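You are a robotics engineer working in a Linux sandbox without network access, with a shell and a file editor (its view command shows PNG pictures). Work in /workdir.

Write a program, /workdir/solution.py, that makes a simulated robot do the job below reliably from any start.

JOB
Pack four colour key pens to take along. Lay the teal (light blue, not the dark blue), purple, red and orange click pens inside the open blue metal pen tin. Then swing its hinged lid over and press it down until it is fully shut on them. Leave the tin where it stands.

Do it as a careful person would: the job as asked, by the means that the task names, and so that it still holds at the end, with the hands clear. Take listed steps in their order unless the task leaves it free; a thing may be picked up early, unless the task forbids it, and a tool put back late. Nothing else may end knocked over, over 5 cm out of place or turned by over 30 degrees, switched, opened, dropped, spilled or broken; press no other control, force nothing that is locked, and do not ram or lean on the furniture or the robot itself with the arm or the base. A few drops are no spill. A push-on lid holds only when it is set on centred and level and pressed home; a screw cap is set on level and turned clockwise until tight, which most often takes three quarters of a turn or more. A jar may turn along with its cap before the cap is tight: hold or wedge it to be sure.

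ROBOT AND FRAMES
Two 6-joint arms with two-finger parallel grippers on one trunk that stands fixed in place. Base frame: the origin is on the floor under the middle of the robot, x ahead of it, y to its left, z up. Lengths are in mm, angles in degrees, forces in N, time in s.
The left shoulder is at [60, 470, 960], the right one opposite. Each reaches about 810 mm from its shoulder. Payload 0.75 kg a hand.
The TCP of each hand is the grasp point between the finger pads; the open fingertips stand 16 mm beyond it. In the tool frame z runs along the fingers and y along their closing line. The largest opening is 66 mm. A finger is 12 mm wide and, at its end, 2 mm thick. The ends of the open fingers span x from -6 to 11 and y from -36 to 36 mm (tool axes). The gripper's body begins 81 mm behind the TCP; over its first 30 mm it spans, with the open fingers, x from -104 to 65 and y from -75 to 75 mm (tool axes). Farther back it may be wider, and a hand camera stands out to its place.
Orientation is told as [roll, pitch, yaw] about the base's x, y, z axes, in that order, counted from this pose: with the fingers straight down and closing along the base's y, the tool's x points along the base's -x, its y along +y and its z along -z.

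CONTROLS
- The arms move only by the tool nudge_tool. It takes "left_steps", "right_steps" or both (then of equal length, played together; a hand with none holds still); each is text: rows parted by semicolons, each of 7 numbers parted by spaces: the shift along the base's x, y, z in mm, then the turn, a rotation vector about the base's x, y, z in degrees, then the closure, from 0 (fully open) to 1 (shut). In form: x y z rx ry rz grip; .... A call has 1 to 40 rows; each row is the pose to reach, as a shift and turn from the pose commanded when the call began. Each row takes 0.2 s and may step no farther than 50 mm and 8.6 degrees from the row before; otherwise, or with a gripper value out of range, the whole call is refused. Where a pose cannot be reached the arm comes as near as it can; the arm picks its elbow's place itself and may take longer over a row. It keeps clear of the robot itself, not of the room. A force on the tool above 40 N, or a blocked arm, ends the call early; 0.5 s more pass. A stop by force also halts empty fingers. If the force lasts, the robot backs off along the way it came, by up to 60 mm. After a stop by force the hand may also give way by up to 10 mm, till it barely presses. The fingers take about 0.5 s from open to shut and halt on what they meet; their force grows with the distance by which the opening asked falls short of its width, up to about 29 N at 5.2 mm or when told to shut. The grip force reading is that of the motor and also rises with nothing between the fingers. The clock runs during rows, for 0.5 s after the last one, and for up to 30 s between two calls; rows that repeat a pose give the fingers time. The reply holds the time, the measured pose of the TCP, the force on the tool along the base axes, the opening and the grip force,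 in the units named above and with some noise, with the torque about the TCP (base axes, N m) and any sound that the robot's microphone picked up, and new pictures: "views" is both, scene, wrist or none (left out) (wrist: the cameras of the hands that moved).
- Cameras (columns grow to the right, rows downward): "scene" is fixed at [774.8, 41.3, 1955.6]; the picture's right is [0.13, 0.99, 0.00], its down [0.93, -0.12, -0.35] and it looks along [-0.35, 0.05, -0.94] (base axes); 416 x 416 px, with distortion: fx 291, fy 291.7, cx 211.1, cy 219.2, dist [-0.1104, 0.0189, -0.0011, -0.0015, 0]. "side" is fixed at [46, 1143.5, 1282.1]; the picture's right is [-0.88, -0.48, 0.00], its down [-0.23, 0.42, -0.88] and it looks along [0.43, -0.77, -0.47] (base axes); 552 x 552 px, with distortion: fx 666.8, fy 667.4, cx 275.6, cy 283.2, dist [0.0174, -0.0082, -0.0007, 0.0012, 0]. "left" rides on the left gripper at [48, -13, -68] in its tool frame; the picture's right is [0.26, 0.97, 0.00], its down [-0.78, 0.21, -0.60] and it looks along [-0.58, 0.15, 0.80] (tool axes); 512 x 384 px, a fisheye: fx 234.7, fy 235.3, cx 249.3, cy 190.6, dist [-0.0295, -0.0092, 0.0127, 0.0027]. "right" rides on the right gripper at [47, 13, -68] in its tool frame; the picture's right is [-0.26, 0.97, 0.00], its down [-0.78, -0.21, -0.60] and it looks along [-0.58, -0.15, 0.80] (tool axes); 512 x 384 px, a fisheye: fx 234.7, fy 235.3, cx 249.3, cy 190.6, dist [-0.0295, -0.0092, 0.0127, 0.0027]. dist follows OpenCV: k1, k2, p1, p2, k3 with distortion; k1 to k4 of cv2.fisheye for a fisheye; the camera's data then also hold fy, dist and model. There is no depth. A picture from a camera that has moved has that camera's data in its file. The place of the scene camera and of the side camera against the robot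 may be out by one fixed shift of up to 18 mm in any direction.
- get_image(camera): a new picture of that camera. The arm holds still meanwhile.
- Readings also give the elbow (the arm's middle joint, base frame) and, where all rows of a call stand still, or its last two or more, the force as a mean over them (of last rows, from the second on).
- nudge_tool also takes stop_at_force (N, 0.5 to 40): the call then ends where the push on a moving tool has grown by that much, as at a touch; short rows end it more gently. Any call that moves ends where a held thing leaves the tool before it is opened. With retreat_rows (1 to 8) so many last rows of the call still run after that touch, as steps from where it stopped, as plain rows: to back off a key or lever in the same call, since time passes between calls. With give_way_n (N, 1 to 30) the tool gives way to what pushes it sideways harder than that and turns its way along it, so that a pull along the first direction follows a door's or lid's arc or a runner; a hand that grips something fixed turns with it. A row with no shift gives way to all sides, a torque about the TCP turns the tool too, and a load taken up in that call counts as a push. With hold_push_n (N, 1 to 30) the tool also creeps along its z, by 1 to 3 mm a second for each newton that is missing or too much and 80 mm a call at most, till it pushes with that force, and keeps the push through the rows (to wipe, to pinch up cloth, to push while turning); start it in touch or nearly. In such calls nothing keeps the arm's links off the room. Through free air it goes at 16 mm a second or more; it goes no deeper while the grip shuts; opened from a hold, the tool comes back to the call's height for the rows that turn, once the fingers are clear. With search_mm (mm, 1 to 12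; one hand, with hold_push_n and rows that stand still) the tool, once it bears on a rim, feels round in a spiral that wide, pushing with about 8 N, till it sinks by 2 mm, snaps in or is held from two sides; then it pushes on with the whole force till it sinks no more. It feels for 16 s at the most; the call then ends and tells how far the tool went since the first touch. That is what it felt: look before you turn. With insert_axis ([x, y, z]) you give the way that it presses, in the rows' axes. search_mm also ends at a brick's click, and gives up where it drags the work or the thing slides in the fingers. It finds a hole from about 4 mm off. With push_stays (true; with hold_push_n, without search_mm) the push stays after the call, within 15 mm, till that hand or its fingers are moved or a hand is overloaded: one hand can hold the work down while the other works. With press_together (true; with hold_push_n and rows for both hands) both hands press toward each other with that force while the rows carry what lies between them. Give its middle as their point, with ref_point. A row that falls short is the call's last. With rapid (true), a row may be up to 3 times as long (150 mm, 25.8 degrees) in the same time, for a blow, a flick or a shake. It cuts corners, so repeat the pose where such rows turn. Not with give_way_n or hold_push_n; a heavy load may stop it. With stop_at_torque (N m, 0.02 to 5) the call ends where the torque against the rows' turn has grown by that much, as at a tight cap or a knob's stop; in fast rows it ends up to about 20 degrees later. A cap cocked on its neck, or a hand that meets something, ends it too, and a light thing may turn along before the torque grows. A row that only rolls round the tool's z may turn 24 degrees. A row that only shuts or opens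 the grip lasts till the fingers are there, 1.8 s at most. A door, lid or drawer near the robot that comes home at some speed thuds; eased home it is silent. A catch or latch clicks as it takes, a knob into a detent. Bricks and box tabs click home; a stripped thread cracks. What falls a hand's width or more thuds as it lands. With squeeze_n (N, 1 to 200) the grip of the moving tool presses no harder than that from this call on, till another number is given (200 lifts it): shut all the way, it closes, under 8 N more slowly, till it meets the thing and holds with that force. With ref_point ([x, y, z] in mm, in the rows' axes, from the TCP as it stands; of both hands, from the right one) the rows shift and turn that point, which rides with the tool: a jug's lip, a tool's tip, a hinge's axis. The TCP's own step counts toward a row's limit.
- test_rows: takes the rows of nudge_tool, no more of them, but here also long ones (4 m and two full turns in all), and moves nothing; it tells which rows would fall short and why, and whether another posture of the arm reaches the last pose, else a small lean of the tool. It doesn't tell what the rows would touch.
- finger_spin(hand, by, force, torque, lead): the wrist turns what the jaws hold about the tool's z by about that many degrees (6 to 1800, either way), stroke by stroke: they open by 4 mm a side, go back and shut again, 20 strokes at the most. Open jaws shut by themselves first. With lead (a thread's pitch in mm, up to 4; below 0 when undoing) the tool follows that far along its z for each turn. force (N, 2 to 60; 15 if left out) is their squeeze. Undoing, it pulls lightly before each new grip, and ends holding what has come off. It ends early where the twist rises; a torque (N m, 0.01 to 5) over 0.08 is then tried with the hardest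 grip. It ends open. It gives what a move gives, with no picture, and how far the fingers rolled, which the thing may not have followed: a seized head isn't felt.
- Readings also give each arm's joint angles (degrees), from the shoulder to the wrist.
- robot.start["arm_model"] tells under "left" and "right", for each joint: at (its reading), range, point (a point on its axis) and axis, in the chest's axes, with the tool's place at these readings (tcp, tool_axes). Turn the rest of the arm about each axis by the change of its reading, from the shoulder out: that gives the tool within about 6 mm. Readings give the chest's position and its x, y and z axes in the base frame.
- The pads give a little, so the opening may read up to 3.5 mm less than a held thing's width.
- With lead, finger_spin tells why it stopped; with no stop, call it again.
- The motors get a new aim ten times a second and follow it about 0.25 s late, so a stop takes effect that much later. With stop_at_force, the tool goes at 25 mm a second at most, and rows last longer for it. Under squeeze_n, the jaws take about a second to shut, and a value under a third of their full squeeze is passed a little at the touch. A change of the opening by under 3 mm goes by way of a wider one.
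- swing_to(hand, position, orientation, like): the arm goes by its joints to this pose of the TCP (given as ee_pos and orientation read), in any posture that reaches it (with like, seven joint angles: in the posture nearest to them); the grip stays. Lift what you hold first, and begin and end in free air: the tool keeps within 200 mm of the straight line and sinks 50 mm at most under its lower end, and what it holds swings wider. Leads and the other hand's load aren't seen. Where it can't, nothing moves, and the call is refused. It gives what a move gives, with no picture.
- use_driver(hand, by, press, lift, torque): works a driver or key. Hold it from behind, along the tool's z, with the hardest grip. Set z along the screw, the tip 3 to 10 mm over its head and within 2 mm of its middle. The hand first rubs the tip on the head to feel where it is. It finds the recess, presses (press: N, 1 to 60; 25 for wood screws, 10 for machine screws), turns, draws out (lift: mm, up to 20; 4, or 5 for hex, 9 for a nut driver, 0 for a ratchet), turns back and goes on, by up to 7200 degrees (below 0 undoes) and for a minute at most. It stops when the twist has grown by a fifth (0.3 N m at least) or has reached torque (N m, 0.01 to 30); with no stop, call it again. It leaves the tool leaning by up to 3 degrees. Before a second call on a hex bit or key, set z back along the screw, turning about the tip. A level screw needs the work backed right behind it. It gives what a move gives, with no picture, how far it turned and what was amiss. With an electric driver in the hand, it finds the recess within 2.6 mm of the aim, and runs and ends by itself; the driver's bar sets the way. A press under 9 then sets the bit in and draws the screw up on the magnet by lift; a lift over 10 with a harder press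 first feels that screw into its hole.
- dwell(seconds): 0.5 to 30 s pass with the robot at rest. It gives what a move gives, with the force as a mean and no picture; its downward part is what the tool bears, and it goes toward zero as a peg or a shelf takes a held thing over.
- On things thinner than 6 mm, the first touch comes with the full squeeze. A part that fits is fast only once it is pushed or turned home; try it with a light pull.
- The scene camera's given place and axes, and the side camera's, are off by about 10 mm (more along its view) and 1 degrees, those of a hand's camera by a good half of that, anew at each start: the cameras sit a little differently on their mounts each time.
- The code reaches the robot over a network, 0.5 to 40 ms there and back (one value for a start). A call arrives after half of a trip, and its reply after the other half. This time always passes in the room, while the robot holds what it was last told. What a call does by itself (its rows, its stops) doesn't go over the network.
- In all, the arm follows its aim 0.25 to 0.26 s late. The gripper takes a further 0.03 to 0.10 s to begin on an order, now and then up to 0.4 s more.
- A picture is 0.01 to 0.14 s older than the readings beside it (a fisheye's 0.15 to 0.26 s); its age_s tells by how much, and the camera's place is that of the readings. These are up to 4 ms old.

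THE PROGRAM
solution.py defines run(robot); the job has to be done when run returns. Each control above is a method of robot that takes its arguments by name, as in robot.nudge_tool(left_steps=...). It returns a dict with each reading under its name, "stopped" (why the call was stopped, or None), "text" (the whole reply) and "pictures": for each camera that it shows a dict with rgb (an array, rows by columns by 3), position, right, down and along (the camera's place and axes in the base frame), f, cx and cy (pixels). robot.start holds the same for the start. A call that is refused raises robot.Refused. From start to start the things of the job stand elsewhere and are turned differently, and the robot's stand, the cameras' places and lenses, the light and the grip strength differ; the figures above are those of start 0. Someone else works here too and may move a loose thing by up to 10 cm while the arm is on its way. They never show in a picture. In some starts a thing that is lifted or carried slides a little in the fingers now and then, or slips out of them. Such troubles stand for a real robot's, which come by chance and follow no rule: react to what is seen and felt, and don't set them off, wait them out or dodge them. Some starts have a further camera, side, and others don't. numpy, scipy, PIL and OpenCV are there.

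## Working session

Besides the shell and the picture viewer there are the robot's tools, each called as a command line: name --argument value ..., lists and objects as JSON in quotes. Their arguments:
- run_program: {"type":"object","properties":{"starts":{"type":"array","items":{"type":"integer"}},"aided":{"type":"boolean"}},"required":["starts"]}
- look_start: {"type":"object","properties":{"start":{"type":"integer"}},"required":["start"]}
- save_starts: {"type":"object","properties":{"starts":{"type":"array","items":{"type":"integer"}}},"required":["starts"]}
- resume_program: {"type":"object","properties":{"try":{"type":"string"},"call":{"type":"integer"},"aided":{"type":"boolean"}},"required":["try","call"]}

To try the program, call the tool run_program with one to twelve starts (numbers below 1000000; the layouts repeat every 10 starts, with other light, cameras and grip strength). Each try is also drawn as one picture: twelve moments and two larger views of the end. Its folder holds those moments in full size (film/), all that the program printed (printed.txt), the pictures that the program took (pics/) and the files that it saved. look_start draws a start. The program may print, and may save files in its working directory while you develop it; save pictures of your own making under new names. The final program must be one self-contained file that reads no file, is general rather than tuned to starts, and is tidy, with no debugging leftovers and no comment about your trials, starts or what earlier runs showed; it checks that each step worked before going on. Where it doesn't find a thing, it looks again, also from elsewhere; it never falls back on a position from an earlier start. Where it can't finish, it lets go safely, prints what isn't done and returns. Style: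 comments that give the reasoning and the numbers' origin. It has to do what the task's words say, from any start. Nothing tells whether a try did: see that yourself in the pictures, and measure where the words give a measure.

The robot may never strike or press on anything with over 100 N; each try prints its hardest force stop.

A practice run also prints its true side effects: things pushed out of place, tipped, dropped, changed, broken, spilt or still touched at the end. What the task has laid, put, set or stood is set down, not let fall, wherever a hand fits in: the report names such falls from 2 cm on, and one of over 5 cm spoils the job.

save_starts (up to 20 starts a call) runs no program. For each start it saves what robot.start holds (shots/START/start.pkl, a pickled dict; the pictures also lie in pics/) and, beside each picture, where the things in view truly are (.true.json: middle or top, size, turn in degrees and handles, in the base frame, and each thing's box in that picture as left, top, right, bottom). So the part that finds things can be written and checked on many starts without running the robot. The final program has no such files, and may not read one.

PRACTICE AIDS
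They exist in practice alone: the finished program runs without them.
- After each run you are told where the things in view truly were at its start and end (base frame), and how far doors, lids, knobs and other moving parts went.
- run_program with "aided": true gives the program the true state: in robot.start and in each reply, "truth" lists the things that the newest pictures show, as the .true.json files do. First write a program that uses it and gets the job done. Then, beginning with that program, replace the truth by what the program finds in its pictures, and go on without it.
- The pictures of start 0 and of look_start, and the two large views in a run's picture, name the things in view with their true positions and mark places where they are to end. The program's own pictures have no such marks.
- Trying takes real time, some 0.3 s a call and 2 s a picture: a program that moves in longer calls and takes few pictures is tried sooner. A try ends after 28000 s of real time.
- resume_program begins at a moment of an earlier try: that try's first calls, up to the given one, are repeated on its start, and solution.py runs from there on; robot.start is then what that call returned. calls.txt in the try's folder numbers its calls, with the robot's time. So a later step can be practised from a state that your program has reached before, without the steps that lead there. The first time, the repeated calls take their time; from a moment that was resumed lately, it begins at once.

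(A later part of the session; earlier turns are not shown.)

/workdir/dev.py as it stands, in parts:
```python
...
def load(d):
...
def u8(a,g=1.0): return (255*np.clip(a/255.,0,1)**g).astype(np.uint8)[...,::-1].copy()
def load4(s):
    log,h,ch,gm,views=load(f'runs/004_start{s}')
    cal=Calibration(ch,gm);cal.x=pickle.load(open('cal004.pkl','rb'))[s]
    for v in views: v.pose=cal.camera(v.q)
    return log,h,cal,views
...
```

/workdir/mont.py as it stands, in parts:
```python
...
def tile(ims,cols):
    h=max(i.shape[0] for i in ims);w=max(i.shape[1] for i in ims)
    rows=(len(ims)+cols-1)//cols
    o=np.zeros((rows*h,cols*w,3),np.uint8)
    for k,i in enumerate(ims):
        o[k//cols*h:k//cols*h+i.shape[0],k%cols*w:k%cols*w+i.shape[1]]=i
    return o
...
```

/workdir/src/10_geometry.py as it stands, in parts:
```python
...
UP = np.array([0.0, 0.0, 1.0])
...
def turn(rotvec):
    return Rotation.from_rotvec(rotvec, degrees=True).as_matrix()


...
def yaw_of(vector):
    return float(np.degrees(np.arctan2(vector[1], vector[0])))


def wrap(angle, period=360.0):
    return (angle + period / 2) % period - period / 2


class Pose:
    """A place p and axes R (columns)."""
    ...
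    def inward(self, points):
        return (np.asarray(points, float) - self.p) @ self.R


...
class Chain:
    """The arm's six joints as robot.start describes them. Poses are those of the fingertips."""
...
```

```bash
cd /workdir; cat src/20_calibration.py
```

```text
# ---------------------------------------------------------------- pictures

class View:
    """A picture with the pose that it was taken from. For a hand camera, q holds the joints."""

    def __init__(self, picture, q=None, opening=None):
        self.rgb = np.asarray(picture["rgb"], np.float32)
        self.lens = Lens(picture)
        self.pose = camera_pose(picture)
        self.q, self.opening = q, opening
        height, width = self.rgb.shape[:2]
        self.usable = np.ones((height, width), np.float32)
        if self.lens.fisheye:
            # The fisheye's picture is a disc of about 1.1 f in radius, with a dark border.
            v, u = np.mgrid[:height, :width]
            self.usable *= np.hypot(u - width / 2, v - height / 2) < 1.05 * self.lens.f[0]

    def pixels(self, points):
        return self.lens.pixels(self.pose.inward(points))

    def on_plane(self, pixels, z):
        rays = self.lens.rays(pixels) @ self.pose.R.T
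        return self.pose.p + rays * ((z - self.pose.p[2]) / np.minimum(rays[..., 2], -1e-3))[..., None]

    def sample(self, layer, points):
        """A per-pixel layer read out where a 2-D array of points appears; 0 outside the picture."""
        uv = self.pixels(points).astype(np.float32)
        return cv2.remap(layer, uv[..., 0], uv[..., 1], cv2.INTER_LINEAR)

    def pixel_size(self, points):
        """How many mm of a level surface one pixel covers there, in its longer direction."""
        distance = np.linalg.norm(points - self.pose.p, axis=-1)
        drop = np.maximum(self.pose.p[2] - points[..., 2], 1.0)
        return distance * (distance / drop if self.lens.fisheye else 1.0) / self.lens.f[0]


def grid(origin, first, second, a, b):
    """The points origin + a[i] * first + b[j] * second."""
    return origin + np.multiply.outer(a, first)[:, None] + np.multiply.outer(b, second)[None]


def masked_blur(values, mask, sigma):
    return cv2.GaussianBlur(values * mask, (0, 0), sigma) / (cv2.GaussianBlur(mask, (0, 0), sigma) + 1e-4)


def is_wood(rgb):
    """The desk is a strong orange-brown; the floor is a much paler brown and fails the blue test."""
    r, g, b = np.moveaxis(cv2.GaussianBlur(rgb, (0, 0), 1.0), -1, 0)
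    return (r > 35) & (b < 0.52 * r) & (g < 0.85 * r) & (g > 0.27 * r)


# ---------------------------------------------------------------- calibration

FINGER_CORNER = np.array([8.0, 34.0, 0.0])  # open fingertip's corner on the camera's side, from the tips' middle


def finger_corners(views, mount):
    """Pixels of both open fingertips' corners, or None. The fingers are the part that is
    colourless in every picture, while the desk moves behind them."""
    colour = np.percentile([v.rgb.max(-1) - v.rgb.min(-1) for v in views], 70, axis=0).astype(np.float32)
    lens, found = views[0].lens, []
    for side in (1, -1):
        corner = FINGER_CORNER * [1, side, 1]
        expected, ahead = lens.pixels(mount.inward([corner, corner + [1.0, -0.6 * side, 0.6]]))
        ahead = (ahead - expected) / np.linalg.norm(ahead - expected)
        # The mount is off by about 6 mm, or 15 px at the fingertips: search three times as far.
        steps = np.arange(-45, 45, 0.25)
        uv = grid(expected, ahead, np.array([-ahead[1], ahead[0]]), steps, steps).astype(np.float32)
        patch = cv2.remap(colour, uv[..., 0], uv[..., 1], cv2.INTER_CUBIC)
        dark, bright = np.percentile(patch, [2, 80])
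        labels, count = ndimage.label(patch < dark + 0.45 * (bright - dark))
        if count == 0 or bright < dark + 20:
            return None
        rows, columns = np.nonzero(labels == 1 + np.argmax(np.bincount(labels.ravel())[1:]))
        if rows.max() >= len(steps) - 2:
            return None
        front = rows >= rows.max() - 1
        found.append(uv[rows[front], columns[front]].mean(0))
    return np.array(found)


def grain_map(view, points):
    """The desk's fine grain as seen from above, and where it is to be trusted."""
    wood = cv2.erode((is_wood(view.rgb) * view.usable).astype(np.float32), np.ones((5, 5)))
    mask = ((view.sample(wood, points) > 0.99) & (view.pixel_size(points) < 3.2)).astype(np.float32)
    shade = view.sample(np.log(0.5 * view.rgb[..., 0] + view.rgb[..., 1] + 10), points)
    return (masked_blur(shade, mask, 1.0) - masked_blur(shade, mask, 5.0)) * mask, mask


def match_grain(first, second, reach, half=15):
    """Cells (i, j) of the first grain map and where the same patch of grain lies in the second."""
    box = (2 * half + 1, 2 * half + 1)
    filled_1, filled_2 = cv2.boxFilter(first[1], -1, box), cv2.boxFilter(second[1], -1, box)
    margin = half + reach
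    candidates = (filled_1 > 0.9) & (filled_2 > 0.6)
    pairs = []
    for i, j in margin + 14 * np.argwhere(candidates[margin:-margin:14, margin:-margin:14]):
        score = cv2.matchTemplate(second[0][i - margin:i + margin + 1, j - margin:j + margin + 1],
                                  first[0][i - half:i + half + 1, j - half:j + half + 1], cv2.TM_CCORR_NORMED)
        score *= filled_2[i - reach:i + reach + 1, j - reach:j + reach + 1] > 0.8
        a, b = np.unravel_index(np.argmax(score), score.shape)
        w = score[max(a - 1, 0):a + 2, max(b - 1, 0):b + 2].astype(float)
        if w.shape != (3, 3) or w[1, 1] < 0.55 or w.min() <= 0:
            continue
        # A paraboloid through the peak gives the fraction of a cell.
        mixed = (w[2, 2] + w[0, 0] - w[0, 2] - w[2, 0]) / 4
        bend = np.array([[w[2, 1] + w[0, 1] - 2 * w[1, 1], mixed], [mixed, w[1, 2] + w[1, 0] - 2 * w[1, 1]]])
        if np.linalg.det(bend) > 1e-6:
            part = -np.linalg.solve(bend, [(w[2, 1] - w[0, 1]) / 2, (w[1, 2] - w[1, 0]) / 2])
            if np.abs(part).max() < 1:
                pairs.append([i, j, i + a - reach + part[0], j + b - reach + part[1]])
    if len(pairs) < 8:
        return np.zeros((0, 4))
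    # Two views of one plane differ by a homography; false matches and raised things do not fit it.
    pairs = np.array(pairs)
    _, fits = cv2.findHomography(pairs[:, :2], pairs[:, 2:], cv2.RANSAC, 1.5)
    return pairs[fits.ravel() > 0] if fits is not None and fits.sum() >= 8 else np.zeros((0, 4))


class Calibration:
    """Where the fingertips and the hand camera truly are, given the motors' readings.

    The readings are off by some degrees, mostly through a fixed offset of each joint. These
    offsets, the sag under gravity, the height above the desk and the camera's mount are fitted
    so that the desk's grain lies in one place in all pictures and the fingertips appear where
    they are seen. The first joint's offset only turns the whole picture of the world, so it is left out.
    """

    # Expected size of each unknown: 5 joint offsets (deg), 3 sags (deg per m of lever), height (mm),
    # the mount's shift (mm) and turn (deg), and the fingertips' shift on the hand (mm).
    SPREAD = np.array([2, 2, 4, 4, 4, 1, 1, 1, 20, 6, 6, 6, 1, 1, 1, 0.7, 0.7, 0.3])

    def __init__(self, chain, given_mount):
        self.chain, self.given_mount = chain, given_mount
        self.x = np.zeros(len(self.SPREAD))

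    def mount(self, x=None):
        x = self.x if x is None else x
        return Pose(self.given_mount.p + x[9:12], turn(x[12:15]) @ self.given_mount.R)

    def tips(self, q, x=None):
        x = self.x if x is None else x
        read, axes, points = self.chain.forward(q)
        offset = np.r_[0, x[:5]]
        # Shoulder, elbow and wrist sag in step with the hand's lever about their axes.
        levers = np.sum(np.cross(read.p - 100 * read.R[:, 2] - points, -UP) * axes, axis=1) / 1000
        offset[[1, 2, 4]] += x[5:8] * levers[[1, 2, 4]]
        true = self.chain.forward(q + offset)[0]
        return true.shifted(x[8] * UP + true.R @ x[15:18])

    def camera(self, q, x=None):
        return self.tips(q, x) @ self.mount(x)

    def joints_for(self, pose, q):
        """The motor angles that put the true fingertips at this pose, or None."""
        for _ in range(3):
            q = self.chain.solve(pose @ self.tips(q).inverse() @ self.chain.forward(q)[0], q)
            if q is None:
                break
        return q

    def fit(self, views, corners):
        """Fit to pictures of the desk; returns how many grain matches agree with the result."""
        cell, agreeing = 1.5, 0
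        for view in views:
            view.pose = self.camera(view.q)
        middle = np.mean([v.pose.p for v in views], axis=0)
        steps = cell * np.arange(-330, 330)
        points = grid(np.r_[middle[:2], DESK], np.eye(3)[0], np.eye(3)[1], steps, steps)
        # 6 degrees of error shift the desk by up to 60 mm between two pictures; later rounds search less far.
        for reach in (40, 10, 4):
            maps = [grain_map(view, points) for view in views]
            matches = []
            for i in range(1, len(views)):
                shared = [np.sum(maps[i][1] * maps[j][1]) for j in range(i)]
                for j in np.argsort(shared)[::-1][:3 if reach > 10 else 5]:
                    pairs = match_grain(maps[i], maps[j], reach)
                    if len(pairs):
                        places = [points[0, 0] + cell * np.c_[cells, np.zeros(len(cells))]
                                  for cells in (pairs[:, :2], pairs[:, 2:])]
                        matches.append((i, j, views[i].pose.inward(places[0]), views[j].pose.inward(places[1])))
            if not matches:
                return 0
            agreeing = self._adjust(views, matches, corners)
            for view in views:
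                view.pose = self.camera(view.q)
        return agreeing

    def _adjust(self, views, matches, corners):
        """Gauss-Newton with weights that shut out matches which stay far off."""
        lens = views[0].lens

        def misses(x):
            cameras = [self.camera(view.q, x) for view in views]
            grain = []
            for i, j, *rays in matches:
                hits, distances = [], []
                for camera, ray in zip((cameras[i], cameras[j]), rays):
                    ray = ray @ camera.R.T
                    ray *= ((DESK - camera.p[2]) / ray[:, 2])[:, None]
                    hits.append((camera.p + ray)[:, :2])
                    distances.append(np.linalg.norm(ray, axis=1))
                grain.append((hits[0] - hits[1]) * (lens.f[0] / np.hypot(*distances))[:, None])   # in pixels
            fingers = np.zeros(4)
            if corners is not None:
                seen = lens.pixels(self.mount(x).inward([FINGER_CORNER, FINGER_CORNER * [1, -1, 1]]))
                fingers = 5 * (seen - corners).ravel()
            return np.r_[np.concatenate(grain).ravel(), fingers, x / self.SPREAD]

        count = 2 * sum(len(m[2]) for m in matches)
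        for tolerance in (20, 10, 5, 2.5, 1.2, 0.8, 0.8):
            miss = misses(self.x)
            J = np.stack([misses(self.x + 0.001 * e) - miss for e in np.eye(len(self.x))], 1) / 0.001
            weight = np.ones(len(miss))
            weight[:count] = 1 / (1 + (miss[:count] / tolerance) ** 2)
            self.x = self.x - np.linalg.solve(J.T @ (J * weight[:, None]), J.T @ (weight * miss))
        self.last = misses(self.x)[:count+4]
        return int(np.sum(np.hypot(*misses(self.x)[:count].reshape(-1, 2).T) < 1.0))
```

```bash
cd /workdir; cat src/30_things.py; cat collect.py; cat t7.py
```

```text
# ---------------------------------------------------------------- the hand's shape

# Measured from pictures of the hand. Each row: height above the fingertips, the finger's x range,
# and its inner and outer face counted from half the opening. The fingers are wedges.
FINGER = np.array([[0, -3, 8, 0, 1.5], [45, -21, 19, 4, 24], [62, -27, 29, 6, 28], [94, -27, 29, 6, 28]], float)
# Boxes (x, y, height ranges): the rail that the fingers run on, the housing ahead, the hand camera, the wrist.
BODY = [((-24, 24), (-77, 77), (94, 124)), ((-110, -40), (-24, 24), (112, 160)),
        ((24, 68), (-28, 28), (82, 116)), ((-36, 36), (-36, 36), (116, 220))]


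def box_points(ranges, spacing=11.0):
    """Points on the surface of a box."""
    axes = [np.linspace(low, high, int(np.ceil((high - low) / spacing)) + 1) for low, high in ranges]
    points = np.stack(np.meshgrid(*axes, indexing="ij"), -1).reshape(-1, 3)
    return points[np.isin(np.arange(len(points)), np.nonzero((points[:, :, None] == ranges).any((1, 2))))]


BODY_POINTS = np.concatenate([box_points(np.array(box, float)) for box in BODY]) * [1, 1, -1]


def finger_points(opening, side):
    """Points on one finger, in the axes of the fingertips' pose."""
    heights = np.linspace(0, FINGER[-1, 0], 17)
    x0, x1, inner, outer = (np.interp(heights, FINGER[:, 0], FINGER[:, k]) for k in range(1, 5))
    return np.concatenate([np.c_[x0 + part * (x1 - x0), side * (opening / 2 + face), -heights]
                           for part in np.linspace(0, 1, 5) for face in (inner, outer)])


def hand_points(opening):
    return np.concatenate([finger_points(opening, 1), finger_points(opening, -1), BODY_POINTS])


def hide_fingers(view, mount):
    """Mark the pixels that the fingers cover as unusable."""
    for side in (1, -1):
        points = finger_points(view.opening, side)
        outline = cv2.convexHull(np.round(view.lens.pixels(mount.inward(points))).astype(np.int32))
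        cv2.fillConvexPoly(view.usable, outline, 0.0)
    view.usable = cv2.erode(view.usable, np.ones((3, 3)))


def box_distance(points, low, high):
    """The least distance from the points to an upright box; 0 inside it."""
    return float(np.linalg.norm(np.maximum(np.maximum(low - points, points - high), 0), axis=-1).min())


def climb(score, x, steps):
    """Raise a score by trying each number up and down, in ever finer steps."""
    x = np.array(x, float)
    best = score(x)
    for step in steps:
        for _ in range(40):
            before = best
            for move in np.r_[np.diag(step), -np.diag(step)]:
                value = score(x + move) if move.any() else best
                if value > best:
                    best, x = value, x + move
            if best == before:
                break
    return x, best


# ---------------------------------------------------------------- the tin

# The tin's axes: origin on the desk under its middle, x along it, y toward the hinge. Sizes are
# fitted to its outline in pictures; floor and inner width are those of the tin's stated inside.
TIN_HALF = np.array([95.0, 36.5, 24.5])     # half length, half width, height
TIN_CORNER = 8.0
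INSIDE_HALF = np.array([90.0, 32.5])
FLOOR = 4.0
HINGE = np.array([0.0, 39.0, 25.0])
LID_LOW, LID_HIGH = np.array([-95.5, -78.5, -7.0]), np.array([95.5, 0.0, 3.0])   # the shut lid, from the hinge
LID_OPEN = 115.0


class Tin:
    def __init__(self, x, y, yaw, lid=LID_OPEN, agreement=0.0):
        self.numbers = np.array([x, y, yaw, lid], float)
        self.yaw, self.lid, self.agreement = yaw, lid, agreement
        self.frame = Pose([x, y, DESK], turn(yaw * UP))
        self.lid_frame = self.frame @ Pose(HINGE, turn([-lid, 0, 0]))

    def solids(self):
        """Corner points of the body and of the lid."""
        corners = np.array([(TIN_HALF[:2] - TIN_CORNER) * np.sign(heading(a)[:2]) + TIN_CORNER * heading(a)[:2]
                            for a in np.arange(7.5, 360, 25.0)])
        body = np.concatenate([np.c_[corners, np.full(len(corners), z)] for z in (0, TIN_HALF[2])])
        lid = np.stack(np.meshgrid(*zip(LID_LOW, LID_HIGH)), -1).reshape(-1, 3)
        return self.frame.outward(body), self.lid_frame.outward(lid)

    def lid_distance(self, points):
        return box_distance(self.lid_frame.inward(points), LID_LOW, LID_HIGH)

    def distance(self, points):
        return min(self.lid_distance(points), box_distance(self.frame.inward(points), TIN_HALF * [-1, -1, 0], TIN_HALF))


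def tin_evidence(view):
    """+1 where a pixel is blue, -1 where it is brown, 0 where it is grey or hidden. Halfway between
    the tin's blue and the desk's brown, blue is a little under red, so the zero lies there."""
    r, _, b = np.moveaxis(view.rgb, -1, 0)
    blue = np.clip(1.2 + (b - r) / (b + r + 10) / 0.12, -1, 1)
    return (blue * np.clip((view.rgb.max(-1) - view.rgb.min(-1) - 8) / 10, 0, 1) * view.usable).astype(np.float32)


def blue_patches(view, least=5000.0):
    """Middles of the blue patches that are large enough for the tin (mm^2), largest first."""
    r, g, b = np.moveaxis(cv2.GaussianBlur(view.rgb, (0, 0), 1.0), -1, 0)
    blue = (b > 1.18 * r) & (b > r + 10) & (g > r + 0.3 * (b - r)) & (view.usable > 0)
    labels, count = ndimage.label(ndimage.binary_closing(blue, iterations=2))
    patches = []
    for label in 1 + np.nonzero(np.bincount(labels.ravel(), minlength=count + 1)[1:] > 60)[0]:
        rows, columns = np.nonzero(labels == label)
        points = view.on_plane(np.c_[columns, rows], DESK + 35)
        hull = cv2.convexHull(points[:, :2].astype(np.float32))
        if least < cv2.contourArea(hull) < 90000 and min(cv2.minAreaRect(hull)[1]) > 40:
            patches.append((len(rows), points.mean(0)))
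    return [middle for _, middle in sorted(patches, key=lambda patch: -patch[0])]


class Outline:
    """Scores a guess of the tin by the blue that its outline holds in some views."""

    def __init__(self, views, around, cell):
        steps = np.arange(-260, 260, cell)
        self.points = grid(np.r_[around[:2], DESK + TIN_HALF[2]], np.eye(3)[0], np.eye(3)[1], steps, steps)
        self.cell, self.eyes = cell, [view.pose.p for view in views]
        # Cells count by the pixels that they are made of, up to one pixel per mm.
        self.maps = [view.sample(tin_evidence(view), self.points)
                     * np.minimum(1, view.pixel_size(self.points) ** -2.0).astype(np.float32) for view in views]

    def masks(self, tin):
        solids = tin.solids()
        for eye in self.eyes:
            mask = np.zeros(self.points.shape[:2], np.uint8)
            for solid in solids:
                drop = np.maximum(eye[2] - solid[:, 2], 10.0)
                cast = eye + (solid - eye) * ((eye[2] - self.points[0, 0, 2]) / drop)[:, None]
                cells = (cast - self.points[0, 0])[:, 1::-1] / self.cell
                cv2.fillConvexPoly(mask, cv2.convexHull(np.round(16 * cells).astype(np.int32)), 1, cv2.LINE_8, 4)
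            yield mask

    def score(self, numbers):
        return sum(cv2.mean(m, mask)[0] * cv2.countNonZero(mask) for m, mask in zip(self.maps, self.masks(Tin(*numbers))))

    def agreement(self, numbers):
        """The share of blue within the outline, against brown within it and blue just outside it."""
        good = bad = 0.0
        size = 2 * int(12 / self.cell) + 1
        for m, mask in zip(self.maps, self.masks(Tin(*numbers))):
            inside, around = m[mask > 0], m[cv2.dilate(mask, np.ones((size, size))) > mask]
            good += inside[inside > 0].sum()
            bad += around[around > 0].sum() - inside[inside < 0].sum()
        return good / (good + bad + 300 / self.cell ** 2)


def refine_tin(views, tin, free_lid=False):
    """The tin near a guess that is right to some millimetres."""
    outline = Outline(views, tin.frame.p, 0.7)
    step = np.array([1, 1, 0.7, 1.5 * free_lid])
    numbers, _ = climb(outline.score, tin.numbers, [2 * step, 0.6 * step, 0.25 * step])
    return Tin(*numbers, outline.agreement(numbers))


def find_tin(views, around, lids=(LID_OPEN,)):
    """The tin within some centimetres of a place, at any turn."""
    outline = Outline(views, around, 4.0)
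    step = np.array([1, 1, 0.6, 0])
    guesses = [climb(outline.score, [around[0], around[1], yaw, lid], [16 * step, 6 * step, 2 * step])
               for yaw in range(0, 360, 30) for lid in lids]
    return refine_tin(views, Tin(*max(guesses, key=lambda guess: guess[1])[0]), free_lid=len(lids) > 1)


# ---------------------------------------------------------------- the pens

COLOURS = ("teal", "purple", "red", "orange")
PEN_RADIUS = 5.0
# Along a pen, from its middle toward its point (measured in pictures): the coloured barrel, the
# part of it under the silver clip, the dark grey grip, and both ends.
BARREL, CLIP, GRIP, PEN_HALF = (-63, 32), (-63, -19), (32, 62), 72.5


class Pen:
    def __init__(self, middle, yaw, quality=1.0, pixel=1.0):
        self.middle, self.yaw, self.along = np.array(middle, float), yaw, heading(yaw)
        self.quality, self.pixel = quality, pixel

    def points(self):
        return self.middle + np.outer(np.linspace(-PEN_HALF, PEN_HALF, 19), self.along)


def pen_layers(view, colour):
    """Per pixel: the barrel's colour, the grip's grey, the clip's silver, and whether it is in view."""
    hue, saturation, value = np.moveaxis(cv2.cvtColor(view.rgb / 255, cv2.COLOR_RGB2HSV), -1, 0)
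    # Measured hues: teal 201-210, the tin 208 but far paler, the dark blue pen 230-237,
    # purple 250-256, red 357-5, the desk 18-26, orange 21-28.
    if colour == "teal":
        barrel = (abs(hue - 201) < 16) & (saturation > 0.62)
    elif colour == "purple":
        barrel = (abs(hue - 264) < 20) & (saturation > 0.42)
    elif colour == "red":
        barrel = (abs(wrap(hue - 353)) < 14) & (saturation > 0.5)
    else:
        # Orange has the desk's hue, but is at least 1.8 times as bright as the wood around it.
        wood = (is_wood(view.rgb) * view.usable).astype(np.float32)
        usual = np.median(value[wood > 0]) if wood.any() else 0.4
        plain = wood * (value < 1.6 * usual)
        around = (cv2.GaussianBlur(value * plain, (0, 0), 12) + 0.1 * usual) / (cv2.GaussianBlur(plain, (0, 0), 12) + 0.1)
        barrel = (abs(hue - 23) < 11) & (saturation > 0.62) & (value > 1.42 * around)
    barrel &= value > 0.15
    grey = (saturation < 0.4) & (value < 0.5)
    silver = (saturation < 0.45) & (value > 0.35)
    return np.dstack([barrel, grey, silver, np.ones_like(grey)]).astype(np.float32) * view.usable[..., None]


def slide_pen(view, layers, origin, along, across, shifts):
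    """Fit the pen's pattern along a line: the best shift of its middle from the origin, and the
    share of the pattern that is seen there (what is hidden counts neither for nor against)."""
    steps = np.arange(-190.0, 191.0)
    strip = view.sample(layers, grid(origin, along, across, steps, np.arange(-14.0, 15.0)))
    barrel, grey, silver, seen = np.moveaxis(strip[:, 11:18].mean(1), -1, 0)
    barrel = np.minimum(1, 2 * np.maximum(barrel, strip[:, 9:20, 0].mean(1)))
    # Colour on both sides means a broad thing such as the tin, not a pen.
    broad = np.minimum(strip[:, :5, 0].mean(1), strip[:, -5:, 0].mean(1))
    zones = [((CLIP[1], BARREL[1]), 2 * np.minimum(1, barrel + 0.4 * silver) - seen - 3 * broad),
             (CLIP, 2 * np.minimum(1, barrel + 0.8 * silver) - seen - 3 * broad),
             (GRIP, 2 * np.minimum(1, 1.3 * grey) - seen - barrel),
             ((BARREL[0] - 22, BARREL[0] - 2), -2 * barrel), ((GRIP[1], GRIP[1] + 20), -2 * barrel)]
    total = np.zeros(len(shifts))
    for (low, high), evidence in zones:
        summed = np.r_[0, np.cumsum(evidence)]
        total += summed[shifts + high + 190] - summed[shifts + low + 190]
    best = np.nonzero(total > total.max() - 0.5)[0]
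    return float(np.mean(shifts[best])), float(total.max() / (GRIP[1] - BARREL[0]))


def find_pens(view, colour, z):
    """All that looks like a pen of this colour with its axis at height z, the best first."""
    layers = pen_layers(view, colour)
    labels, count = ndimage.label(cv2.dilate(layers[..., 0], np.ones((3, 3))) > 0)
    rows, columns = np.nonzero(layers[..., 0])
    if len(rows) == 0:
        return []
    points, labels = view.on_plane(np.c_[columns, rows], z), labels[rows, columns]
    sizes = view.pixel_size(points)
    pens = []
    for label in np.nonzero(np.bincount(labels[sizes < 4.5], minlength=count + 1) >= 12)[0]:
        chosen = (labels == label) & (sizes < 4.5)
        for _ in range(3):
            # Highlights and the clip break the barrel up: gather what lies on the same line.
            middle = np.average(points[chosen], axis=0, weights=sizes[chosen] ** 2)
            along = np.linalg.svd((points[chosen] - middle) * sizes[chosen, None], full_matrices=False)[2][0]
            across = np.cross(UP, along)
            chosen = (abs((points - middle) @ across) < 7) & (abs((points - middle) @ along) < 75)
            if chosen.sum() < 12:
                break
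        else:
            fits = [(*slide_pen(view, layers, middle, sign * along, across, np.arange(-60, 61)), sign) for sign in (1, -1)]
            shift, quality, sign = max(fits, key=lambda fit: fit[1])
            if quality > 0.4:
                pen = Pen(middle + shift * sign * along, yaw_of(sign * along), quality, float(np.median(sizes[chosen])))
                pens.append(centre_pen(view, layers, pen))
    return sorted(pens, key=lambda pen: -pen.quality)


def centre_pen(view, layers, pen):
    """Lay the axis through the bare barrel and the grip; the clip stands proud and would skew it."""
    across, offsets = np.cross(UP, pen.along), np.arange(-9.0, 9.1, 0.5)
    sides = []
    for layer, (low, high) in ((0, (CLIP[1] + 2, BARREL[1] - 2)), (1, (GRIP[0] + 2, GRIP[1] - 4))):
        strip = view.sample(layers, grid(pen.middle, pen.along, across, np.arange(low, high, 1.0), offsets))
        profile = strip[..., layer].mean(0)
        # A grip that is partly hidden or lies against more grey has no clear middle.
        if strip[..., 3].mean() < 0.95 or not 4 < 0.5 * profile.sum() < 13:
            break
        sides.append(((low + high) / 2, profile @ offsets / profile.sum()))
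    if not sides:
        return pen
    slope = (sides[1][1] - sides[0][1]) / (sides[1][0] - sides[0][0]) if len(sides) == 2 else 0.0
    # The barrel's own line is as good a guess of the turn as this short baseline, so they share it.
    return Pen(pen.middle + sides[0][1] * across, pen.yaw + np.degrees(slope) / 2, pen.quality, pen.pixel)

def run(robot):
    s=robot.start
    tin=[t for t in s['truth'] if t['name']=='pen tin' and 'centre' in t][0]
    c=np.array(tin['centre'])
    h='left' if c[1]>0 else 'right'; sg=1 if h=='left' else -1
    ch=Chain(s,h); sh=ch.shoulder
    def read(r):
        R=Rotation.from_euler('xyz',r[h+'_orientation'],degrees=True).as_matrix()@TOOL_DOWN
        return Pose(r[h+'_ee_pos'],R)
    cmd=[read(s)]
    def go(P,g=0):
        for _ in range(3):
            d=P.p-cmd[0].p; rv=rotvec(P.R@cmd[0].R.T)
            n=int(max(1,np.ceil(np.linalg.norm(d)/30),np.ceil(np.linalg.norm(rv)/7)))
            rows=[list(d*k/n)+list(rv*k/n)+[g] for k in range(1,n+1)]+[list(d)+list(rv)+[g]]*4
            r=robot.nudge_tool(**{h+'_steps':';'.join(' '.join('%.3f'%v for v in q) for q in rows)},views='none')
            cmd[0]=P
            if not r['stopped']: return r
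            cmd[0]=read(r)
    a0=yaw_of(c-sh)
    def pose(rad,az,z,tilt,spin):
        az=a0+sg*az
        return Pose(sh*[1,1,0]+rad*heading(az)+z*UP,turn(UP*az)@turn([0,-tilt,0])@turn(UP*spin*sg)@TOOL_DOWN)
    for a in [(430,0,1000,-10,0),(430,25,1000,-15,0),(370,45,990,-15,0),(470,30,950,0,70),(600,15,950,20,140),(600,0,940,20,60),(470,15,950,0,-70),(520,-5,960,-5,-20),
              (640,5,915,25,-100),(520,20,910,0,0),(360,45,910,0,60),(620,5,905,15,0)]:
        go(pose(*a)); robot.dwell(seconds=0.5); robot.get_image(camera=h)
    robot.get_image(camera='scene')
from dev import *
out=[]
for s in range(10):
    log,h,cal,views=load4(s)
    for v in views: hide_fingers(v,cal.mount())
    T={t['name']:t for t in log[0][2]['truth'] if 'centre' in t}
    t0=time.time()
    sc=View(log[0][2]['pictures']['scene'])
    bp=blue_patches(sc)
    tin=find_tin(views[:8],bp[0]);t1=time.time()
    tt=T['pen tin'];G=Pose([*tt['centre'][:2],760],turn(UP*tt['yaw']))@tin.frame.inverse()
    print(s,'patches',len(bp),(bp[0]-tt['centre'])[:2].round(),'tin',(tin.frame.p-tt['centre'])[:2],'%.1f'%wrap(tin.yaw-tt['yaw']),'ag %.2f'%tin.agreement,'%.1fs'%(t1-t0),'single',' '.join('%.2f'%Outline([v],tin.frame.p,2.).agreement(tin.numbers) for v in views))
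    for k in COLOURS:
        t=T[k+' click pen'];d=heading(t['yaw']);c=np.array(t['centre'])-2.5*d
        good=[];bad=[]
        for i,v in enumerate(views+[sc]):
            seen=[]
            for p in find_pens(v,k,765):
                if any(np.linalg.norm(p.middle-o)<10 for o in seen): continue
                seen.append(p.middle)
                e=(G.outward(p.middle) if v is not sc else p.middle)-c
                if np.linalg.norm(e)<40: good.append((i,p.quality,e@d,e@np.cross(UP,d),wrap(p.yaw-t['yaw']-wrap(tin.yaw-tt['yaw']))))
                else: bad.append('%d q%.2f %s'%(i,p.quality,p.middle[:2].round()))
        g=np.array([x for x in good if x[0]<12]).reshape(-1,5)
        hi=g[g[:,1]>.7]
        print('   ',k,'views',g[:,0].astype(int),'q',(g[:,1]*10).astype(int),'spread',np.ptp(hi[:,2:],axis=0) if len(hi) else '', 'scene' if any(x[0]==12 for x in good) else '','BAD' if bad else '',*bad)
    if s in(0,4): out.append(u8(views[1].rgb*(.5+.5*views[1].usable[...,None]),.6))
cv2.imwrite('v/a.png',tile(out,2))
```

```bash
cd /workdir; cat mont.py; ls runs; python3 -c "
from dev import *
for s in range(10):
    st=pickle.load(open(f'shots/{s}/start.pkl','rb'))
    import json
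    log=pickle.load(open(f'runs/004_start{s}/log.pkl','rb'))
    T={t['name']:t for t in log[0][2]['truth'] if 'centre' in t}
    tt=T['pen tin'];h='left' if tt['centre'][1]>0 else 'right'
    ch=Chain(log[0][2],h);sh=ch.shoulder
    F=Pose([*tt['centre'][:2],760],turn(UP*tt['yaw']))
    d=np.array(tt['centre'])-sh
    print(s,h,'tin r %.0f az %.0f yaw-az %.0f'%(np.hypot(*d[:2]),yaw_of(d),wrap(tt['yaw']-yaw_of(d))))
    for k in COLOURS:
        t=T[k+' click pen'];d=np.array(t['centre'])-sh
        print('    ',k,'r %.0f az %.0f yaw-az %.0f'%(np.hypot(*d[:2]),yaw_of(d),wrap(t['yaw']-yaw_of(d))),'in tin frame',F.inward(t['centre'])[:2].round(),'%.0f'%wrap(t['yaw']-tt['yaw']))
print(ch.limits)
print(log[0][2]['truth'][:3])
"
```

```text
import pickle,numpy as np,cv2,sys
def tile(ims,cols):
    h=max(i.shape[0] for i in ims);w=max(i.shape[1] for i in ims)
    rows=(len(ims)+cols-1)//cols
    o=np.zeros((rows*h,cols*w,3),np.uint8)
    for k,i in enumerate(ims):
        o[k//cols*h:k//cols*h+i.shape[0],k%cols*w:k%cols*w+i.shape[1]]=i
    return o
if __name__=='__main__':
  for cam in ['scene','left','right','side']:
    ims=[]
    for s in range(10):
        d=pickle.load(open(f'shots/{s}/start.pkl','rb'))
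        im=d['pictures'][cam]['rgb'][:,:,::-1].copy()
        cv2.putText(im,str(s),(5,20),0,0.7,(0,255,255),2)
        ims.append(im)
    cv2.imwrite(f'v/all_{cam}.png',tile(ims,4))
002_start5
003_start6
004_start0
004_start1
004_start2
004_start3
004_start4
004_start5
004_start6
004_start7
004_start8
004_start9
005_start0
0 left tin r 500 az 4 yaw-az 54
     teal r 340 az 41 yaw-az -175 in tin frame [ 32. 307.] 168
     purple r 654 az 3 yaw-az -115 in tin frame [  84. -129.] -170
     red r 372 az 13 yaw-az 153 in tin frame [-28. 144.] 108
     orange r 589 az -14 yaw-az -18 in tin frame [-110. -155.] -90
1 right tin r 458 az -13 yaw-az 157
     teal r 635 az 1 yaw-az -63 in tin frame [ -86. -203.] 154
     purple r 518 az -43 yaw-az -124 in tin frame [-92. 240.] 49
     red r 523 az 8 yaw-az 59 in tin frame [  45. -184.] -77
     orange r 334 az -25 yaw-az 27 in tin frame [ 95. 115.] -142
2 right tin r 366 az -9 yaw-az 31
     teal r 538 az 1 yaw-az 112 in tin frame [187.  -7.] 91
     purple r 483 az -54 yaw-az 73 in tin frame [-199. -281.] -3
     red r 664 az 8 yaw-az 178 in tin frame [331.  28.] 164
     orange r 369 az -41 yaw-az -6 in tin frame [-145. -139.] -69
3 left tin r 423 az 10 yaw-az 36
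     teal r 520 az 62 yaw-az 76 in tin frame [159. 398.] 92
     purple r 651 az 10 yaw-az 44 in tin frame [ 189. -129.] 8
     red r 510 az 43 yaw-az -54 in tin frame [169. 221.] -57
     orange r 562 az -6 yaw-az 17 in tin frame [   9. -188.] -35
4 right tin r 372 az -14 yaw-az 140
     teal r 639 az 2 yaw-az -119 in tin frame [ -74. -290.] 117
     purple r 528 az -48 yaw-az -124 in tin frame [-238.  181.] 62
     red r 566 az -12 yaw-az 31 in tin frame [-131. -143.] -107
     orange r 269 az -49 yaw-az 69 in tin frame [ 18. 216.] -106
5 left tin r 466 az -2 yaw-az -129
     teal r 439 az 16 yaw-az 22 in tin frame [ -71. -118.] 169
     purple r 659 az 1 yaw-az -156 in tin frame [-144.  131.] -24
     red r 506 az 32 yaw-az -174 in tin frame [-187. -209.] -11
     orange r 567 az -10 yaw-az 163 in tin frame [  7. 128.] -76
6 right tin r 455 az -9 yaw-az -179
     teal r 672 az 1 yaw-az -40 in tin frame [-208. -112.] 149
     purple r 436 az -45 yaw-az -162 in tin frame [107. 257.] -19
     red r 591 az 14 yaw-az 135 in tin frame [ -95. -223.] -23
     orange r 360 az -29 yaw-az -61 in tin frame [120. 126.] 98
7 left tin r 440 az 7 yaw-az 132
     teal r 497 az 43 yaw-az 140 in tin frame [ 244. -167.] 44
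     purple r 662 az 9 yaw-az -25 in tin frame [-129. -182.] -155
     red r 287 az 41 yaw-az -66 in tin frame [250.  44.] -164
     orange r 621 az -10 yaw-az -144 in tin frame [-238.    6.] 67
8 left tin r 409 az 10 yaw-az -148
     teal r 437 az 40 yaw-az 86 in tin frame [ -89. -199.] -96
     purple r 635 az -1 yaw-az -29 in tin frame [-119.  216.] 108
     red r 337 az 47 yaw-az 73 in tin frame [  13. -244.] -102
     orange r 629 az -10 yaw-az 114 in tin frame [-42. 280.] -118
9 right tin r 466 az -21 yaw-az 66
     teal r 652 az -6 yaw-az -151 in tin frame [222. -81.] 158
     purple r 397 az -50 yaw-az 93 in tin frame [-225.   30.] -2
     red r 444 az -3 yaw-az 56 in tin frame [105.  93.] 8
     orange r 499 az -52 yaw-az 78 in tin frame [-249.  -71.] -19
[[-175.  175.]
 [-104.   70.]
 [   2.  178.]
 [-175.  175.]
 [-105.  126.]
 [-175.  175.]]
[{'name': 'teal click pen', 'centre': [709.0, -536.0, 765.0], 'size': [134.0, 10.0, 10.0], 'yaw': -157.0, 'tilt': 0, 'foot_top_z': [760.0, 770.0]}, {'name': 'pen tin', 'top': [495.0, -636.0, 764.0], 'size': [180.0, 65.0], 'yaw': 45.0}, {'name': 'purple click pen', 'centre': [315.0, -774.0, 765.0], 'size': [134.0, 10.0, 10.0], 'yaw': 43.0, 'tilt': 0, 'foot_top_z': [760.0, 770.0]}]
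```

View /workdir/runs/004_start0/film.png

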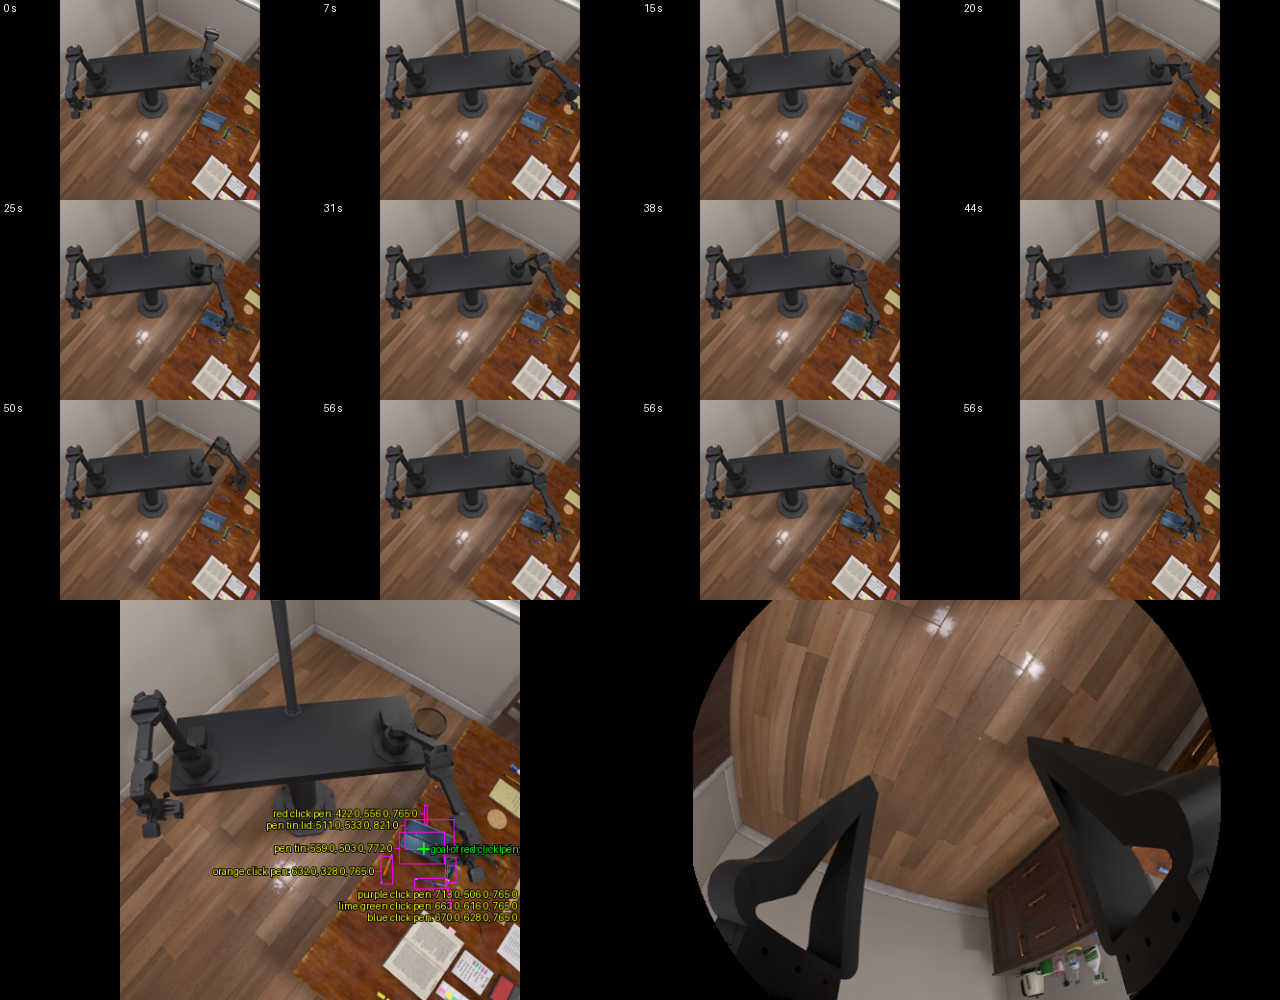

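```bash
cd /workdir; python3 -c "
from dev import *
log,h,cal,views=load4(0)
cv2.imwrite('v/a.png',tile([u8(v.rgb,.7) for v in [views[0],views[3],views[5],views[9]]],2))
for l in log[1:4]: print(l[0],l[2]['text'][:900])
"
```

```text
nudge_tool time: 3.2
left_ee_pos: [488.6, 497.9, 998.2]
left_orientation: [-0.3, 10.0, 3.9]
left_contact_force: [-18.2, -2.4, -5.4]
left_mean force: [-17.8, -1.48, -5.62]
left_torque: [0.06, -0.32, 0.07]
left_gripper_width: 65.7
left_grasp_force: 0.1
left_joint angles: [-3.9, 21.5, 0.0, 72.9, 0.3, 95.7, 0.0]
left_elbow: [225.7, 480.4, 1219.8]
right_ee_pos: [395.7, -470.4, 1036.5]
right_orientation: [-0.1, 0.5, 0.2]
right_contact_force: [-0.3, 0.3, 0.7]
right_mean force: [-0.22, -0.3, 0.88]
right_torque: [0.1, 0.12, 0.02]
right_gripper_width: 65.9
right_grasp_force: 0.1
right_joint angles: [0.0, -3.9, 0.0, 99.1, -0.1, 85.4, -0.2]
right_elbow: [101.7, -470.6, 1262.2]
left joints allow a turn about the tool's z of: [170.0, -170.0]
chest position: [0.0, -0.0, 959.9]
chest axes: [[1.0, 0.0, 0.0], [0.0, 1.0, 0.0], [0.0, 0.0, 1.0]]
dwell time: 4.2
left_ee_pos: [488.8, 498.0, 998.3]
left_orientation: [-0.3, 10.0, 3.9]
left_contact_force: [-16.2, -2.1, -4.8]
left_mean force: [-17.67, -1.69, -5.38]
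left_torque: [0.07, -0.29, 0.02]
left_gripper_width: 65.7
left_grasp_force: 0.1
left_joint angles: [-3.9, 21.5, 0.0, 72.8, 0.3, 95.7, 0.0]
left_elbow: [225.7, 480.4, 1219.8]
right_ee_pos: [395.7, -470.4, 1036.5]
right_orientation: [-0.1, 0.5, 0.2]
right_contact_force: [-0.7, -1.0, -0.2]
right_mean force: [-0.31, -0.25, 0.71]
right_torque: [0.12, 0.11, 0.01]
right_gripper_width: 65.9
right_grasp_force: 0.2
right_joint angles: [0.0, -3.9, 0.0, 99.1, -0.1, 85.4, -0.2]
right_elbow: [101.7, -470.6, 1262.2]
chest position: [0.0, -0.0, 959.9]
chest axes: [[1.0, 0.0, 0.0], [0.0, 1.0, 0.0], [0.0, 0.0, 1.0]]
get_image taken
```

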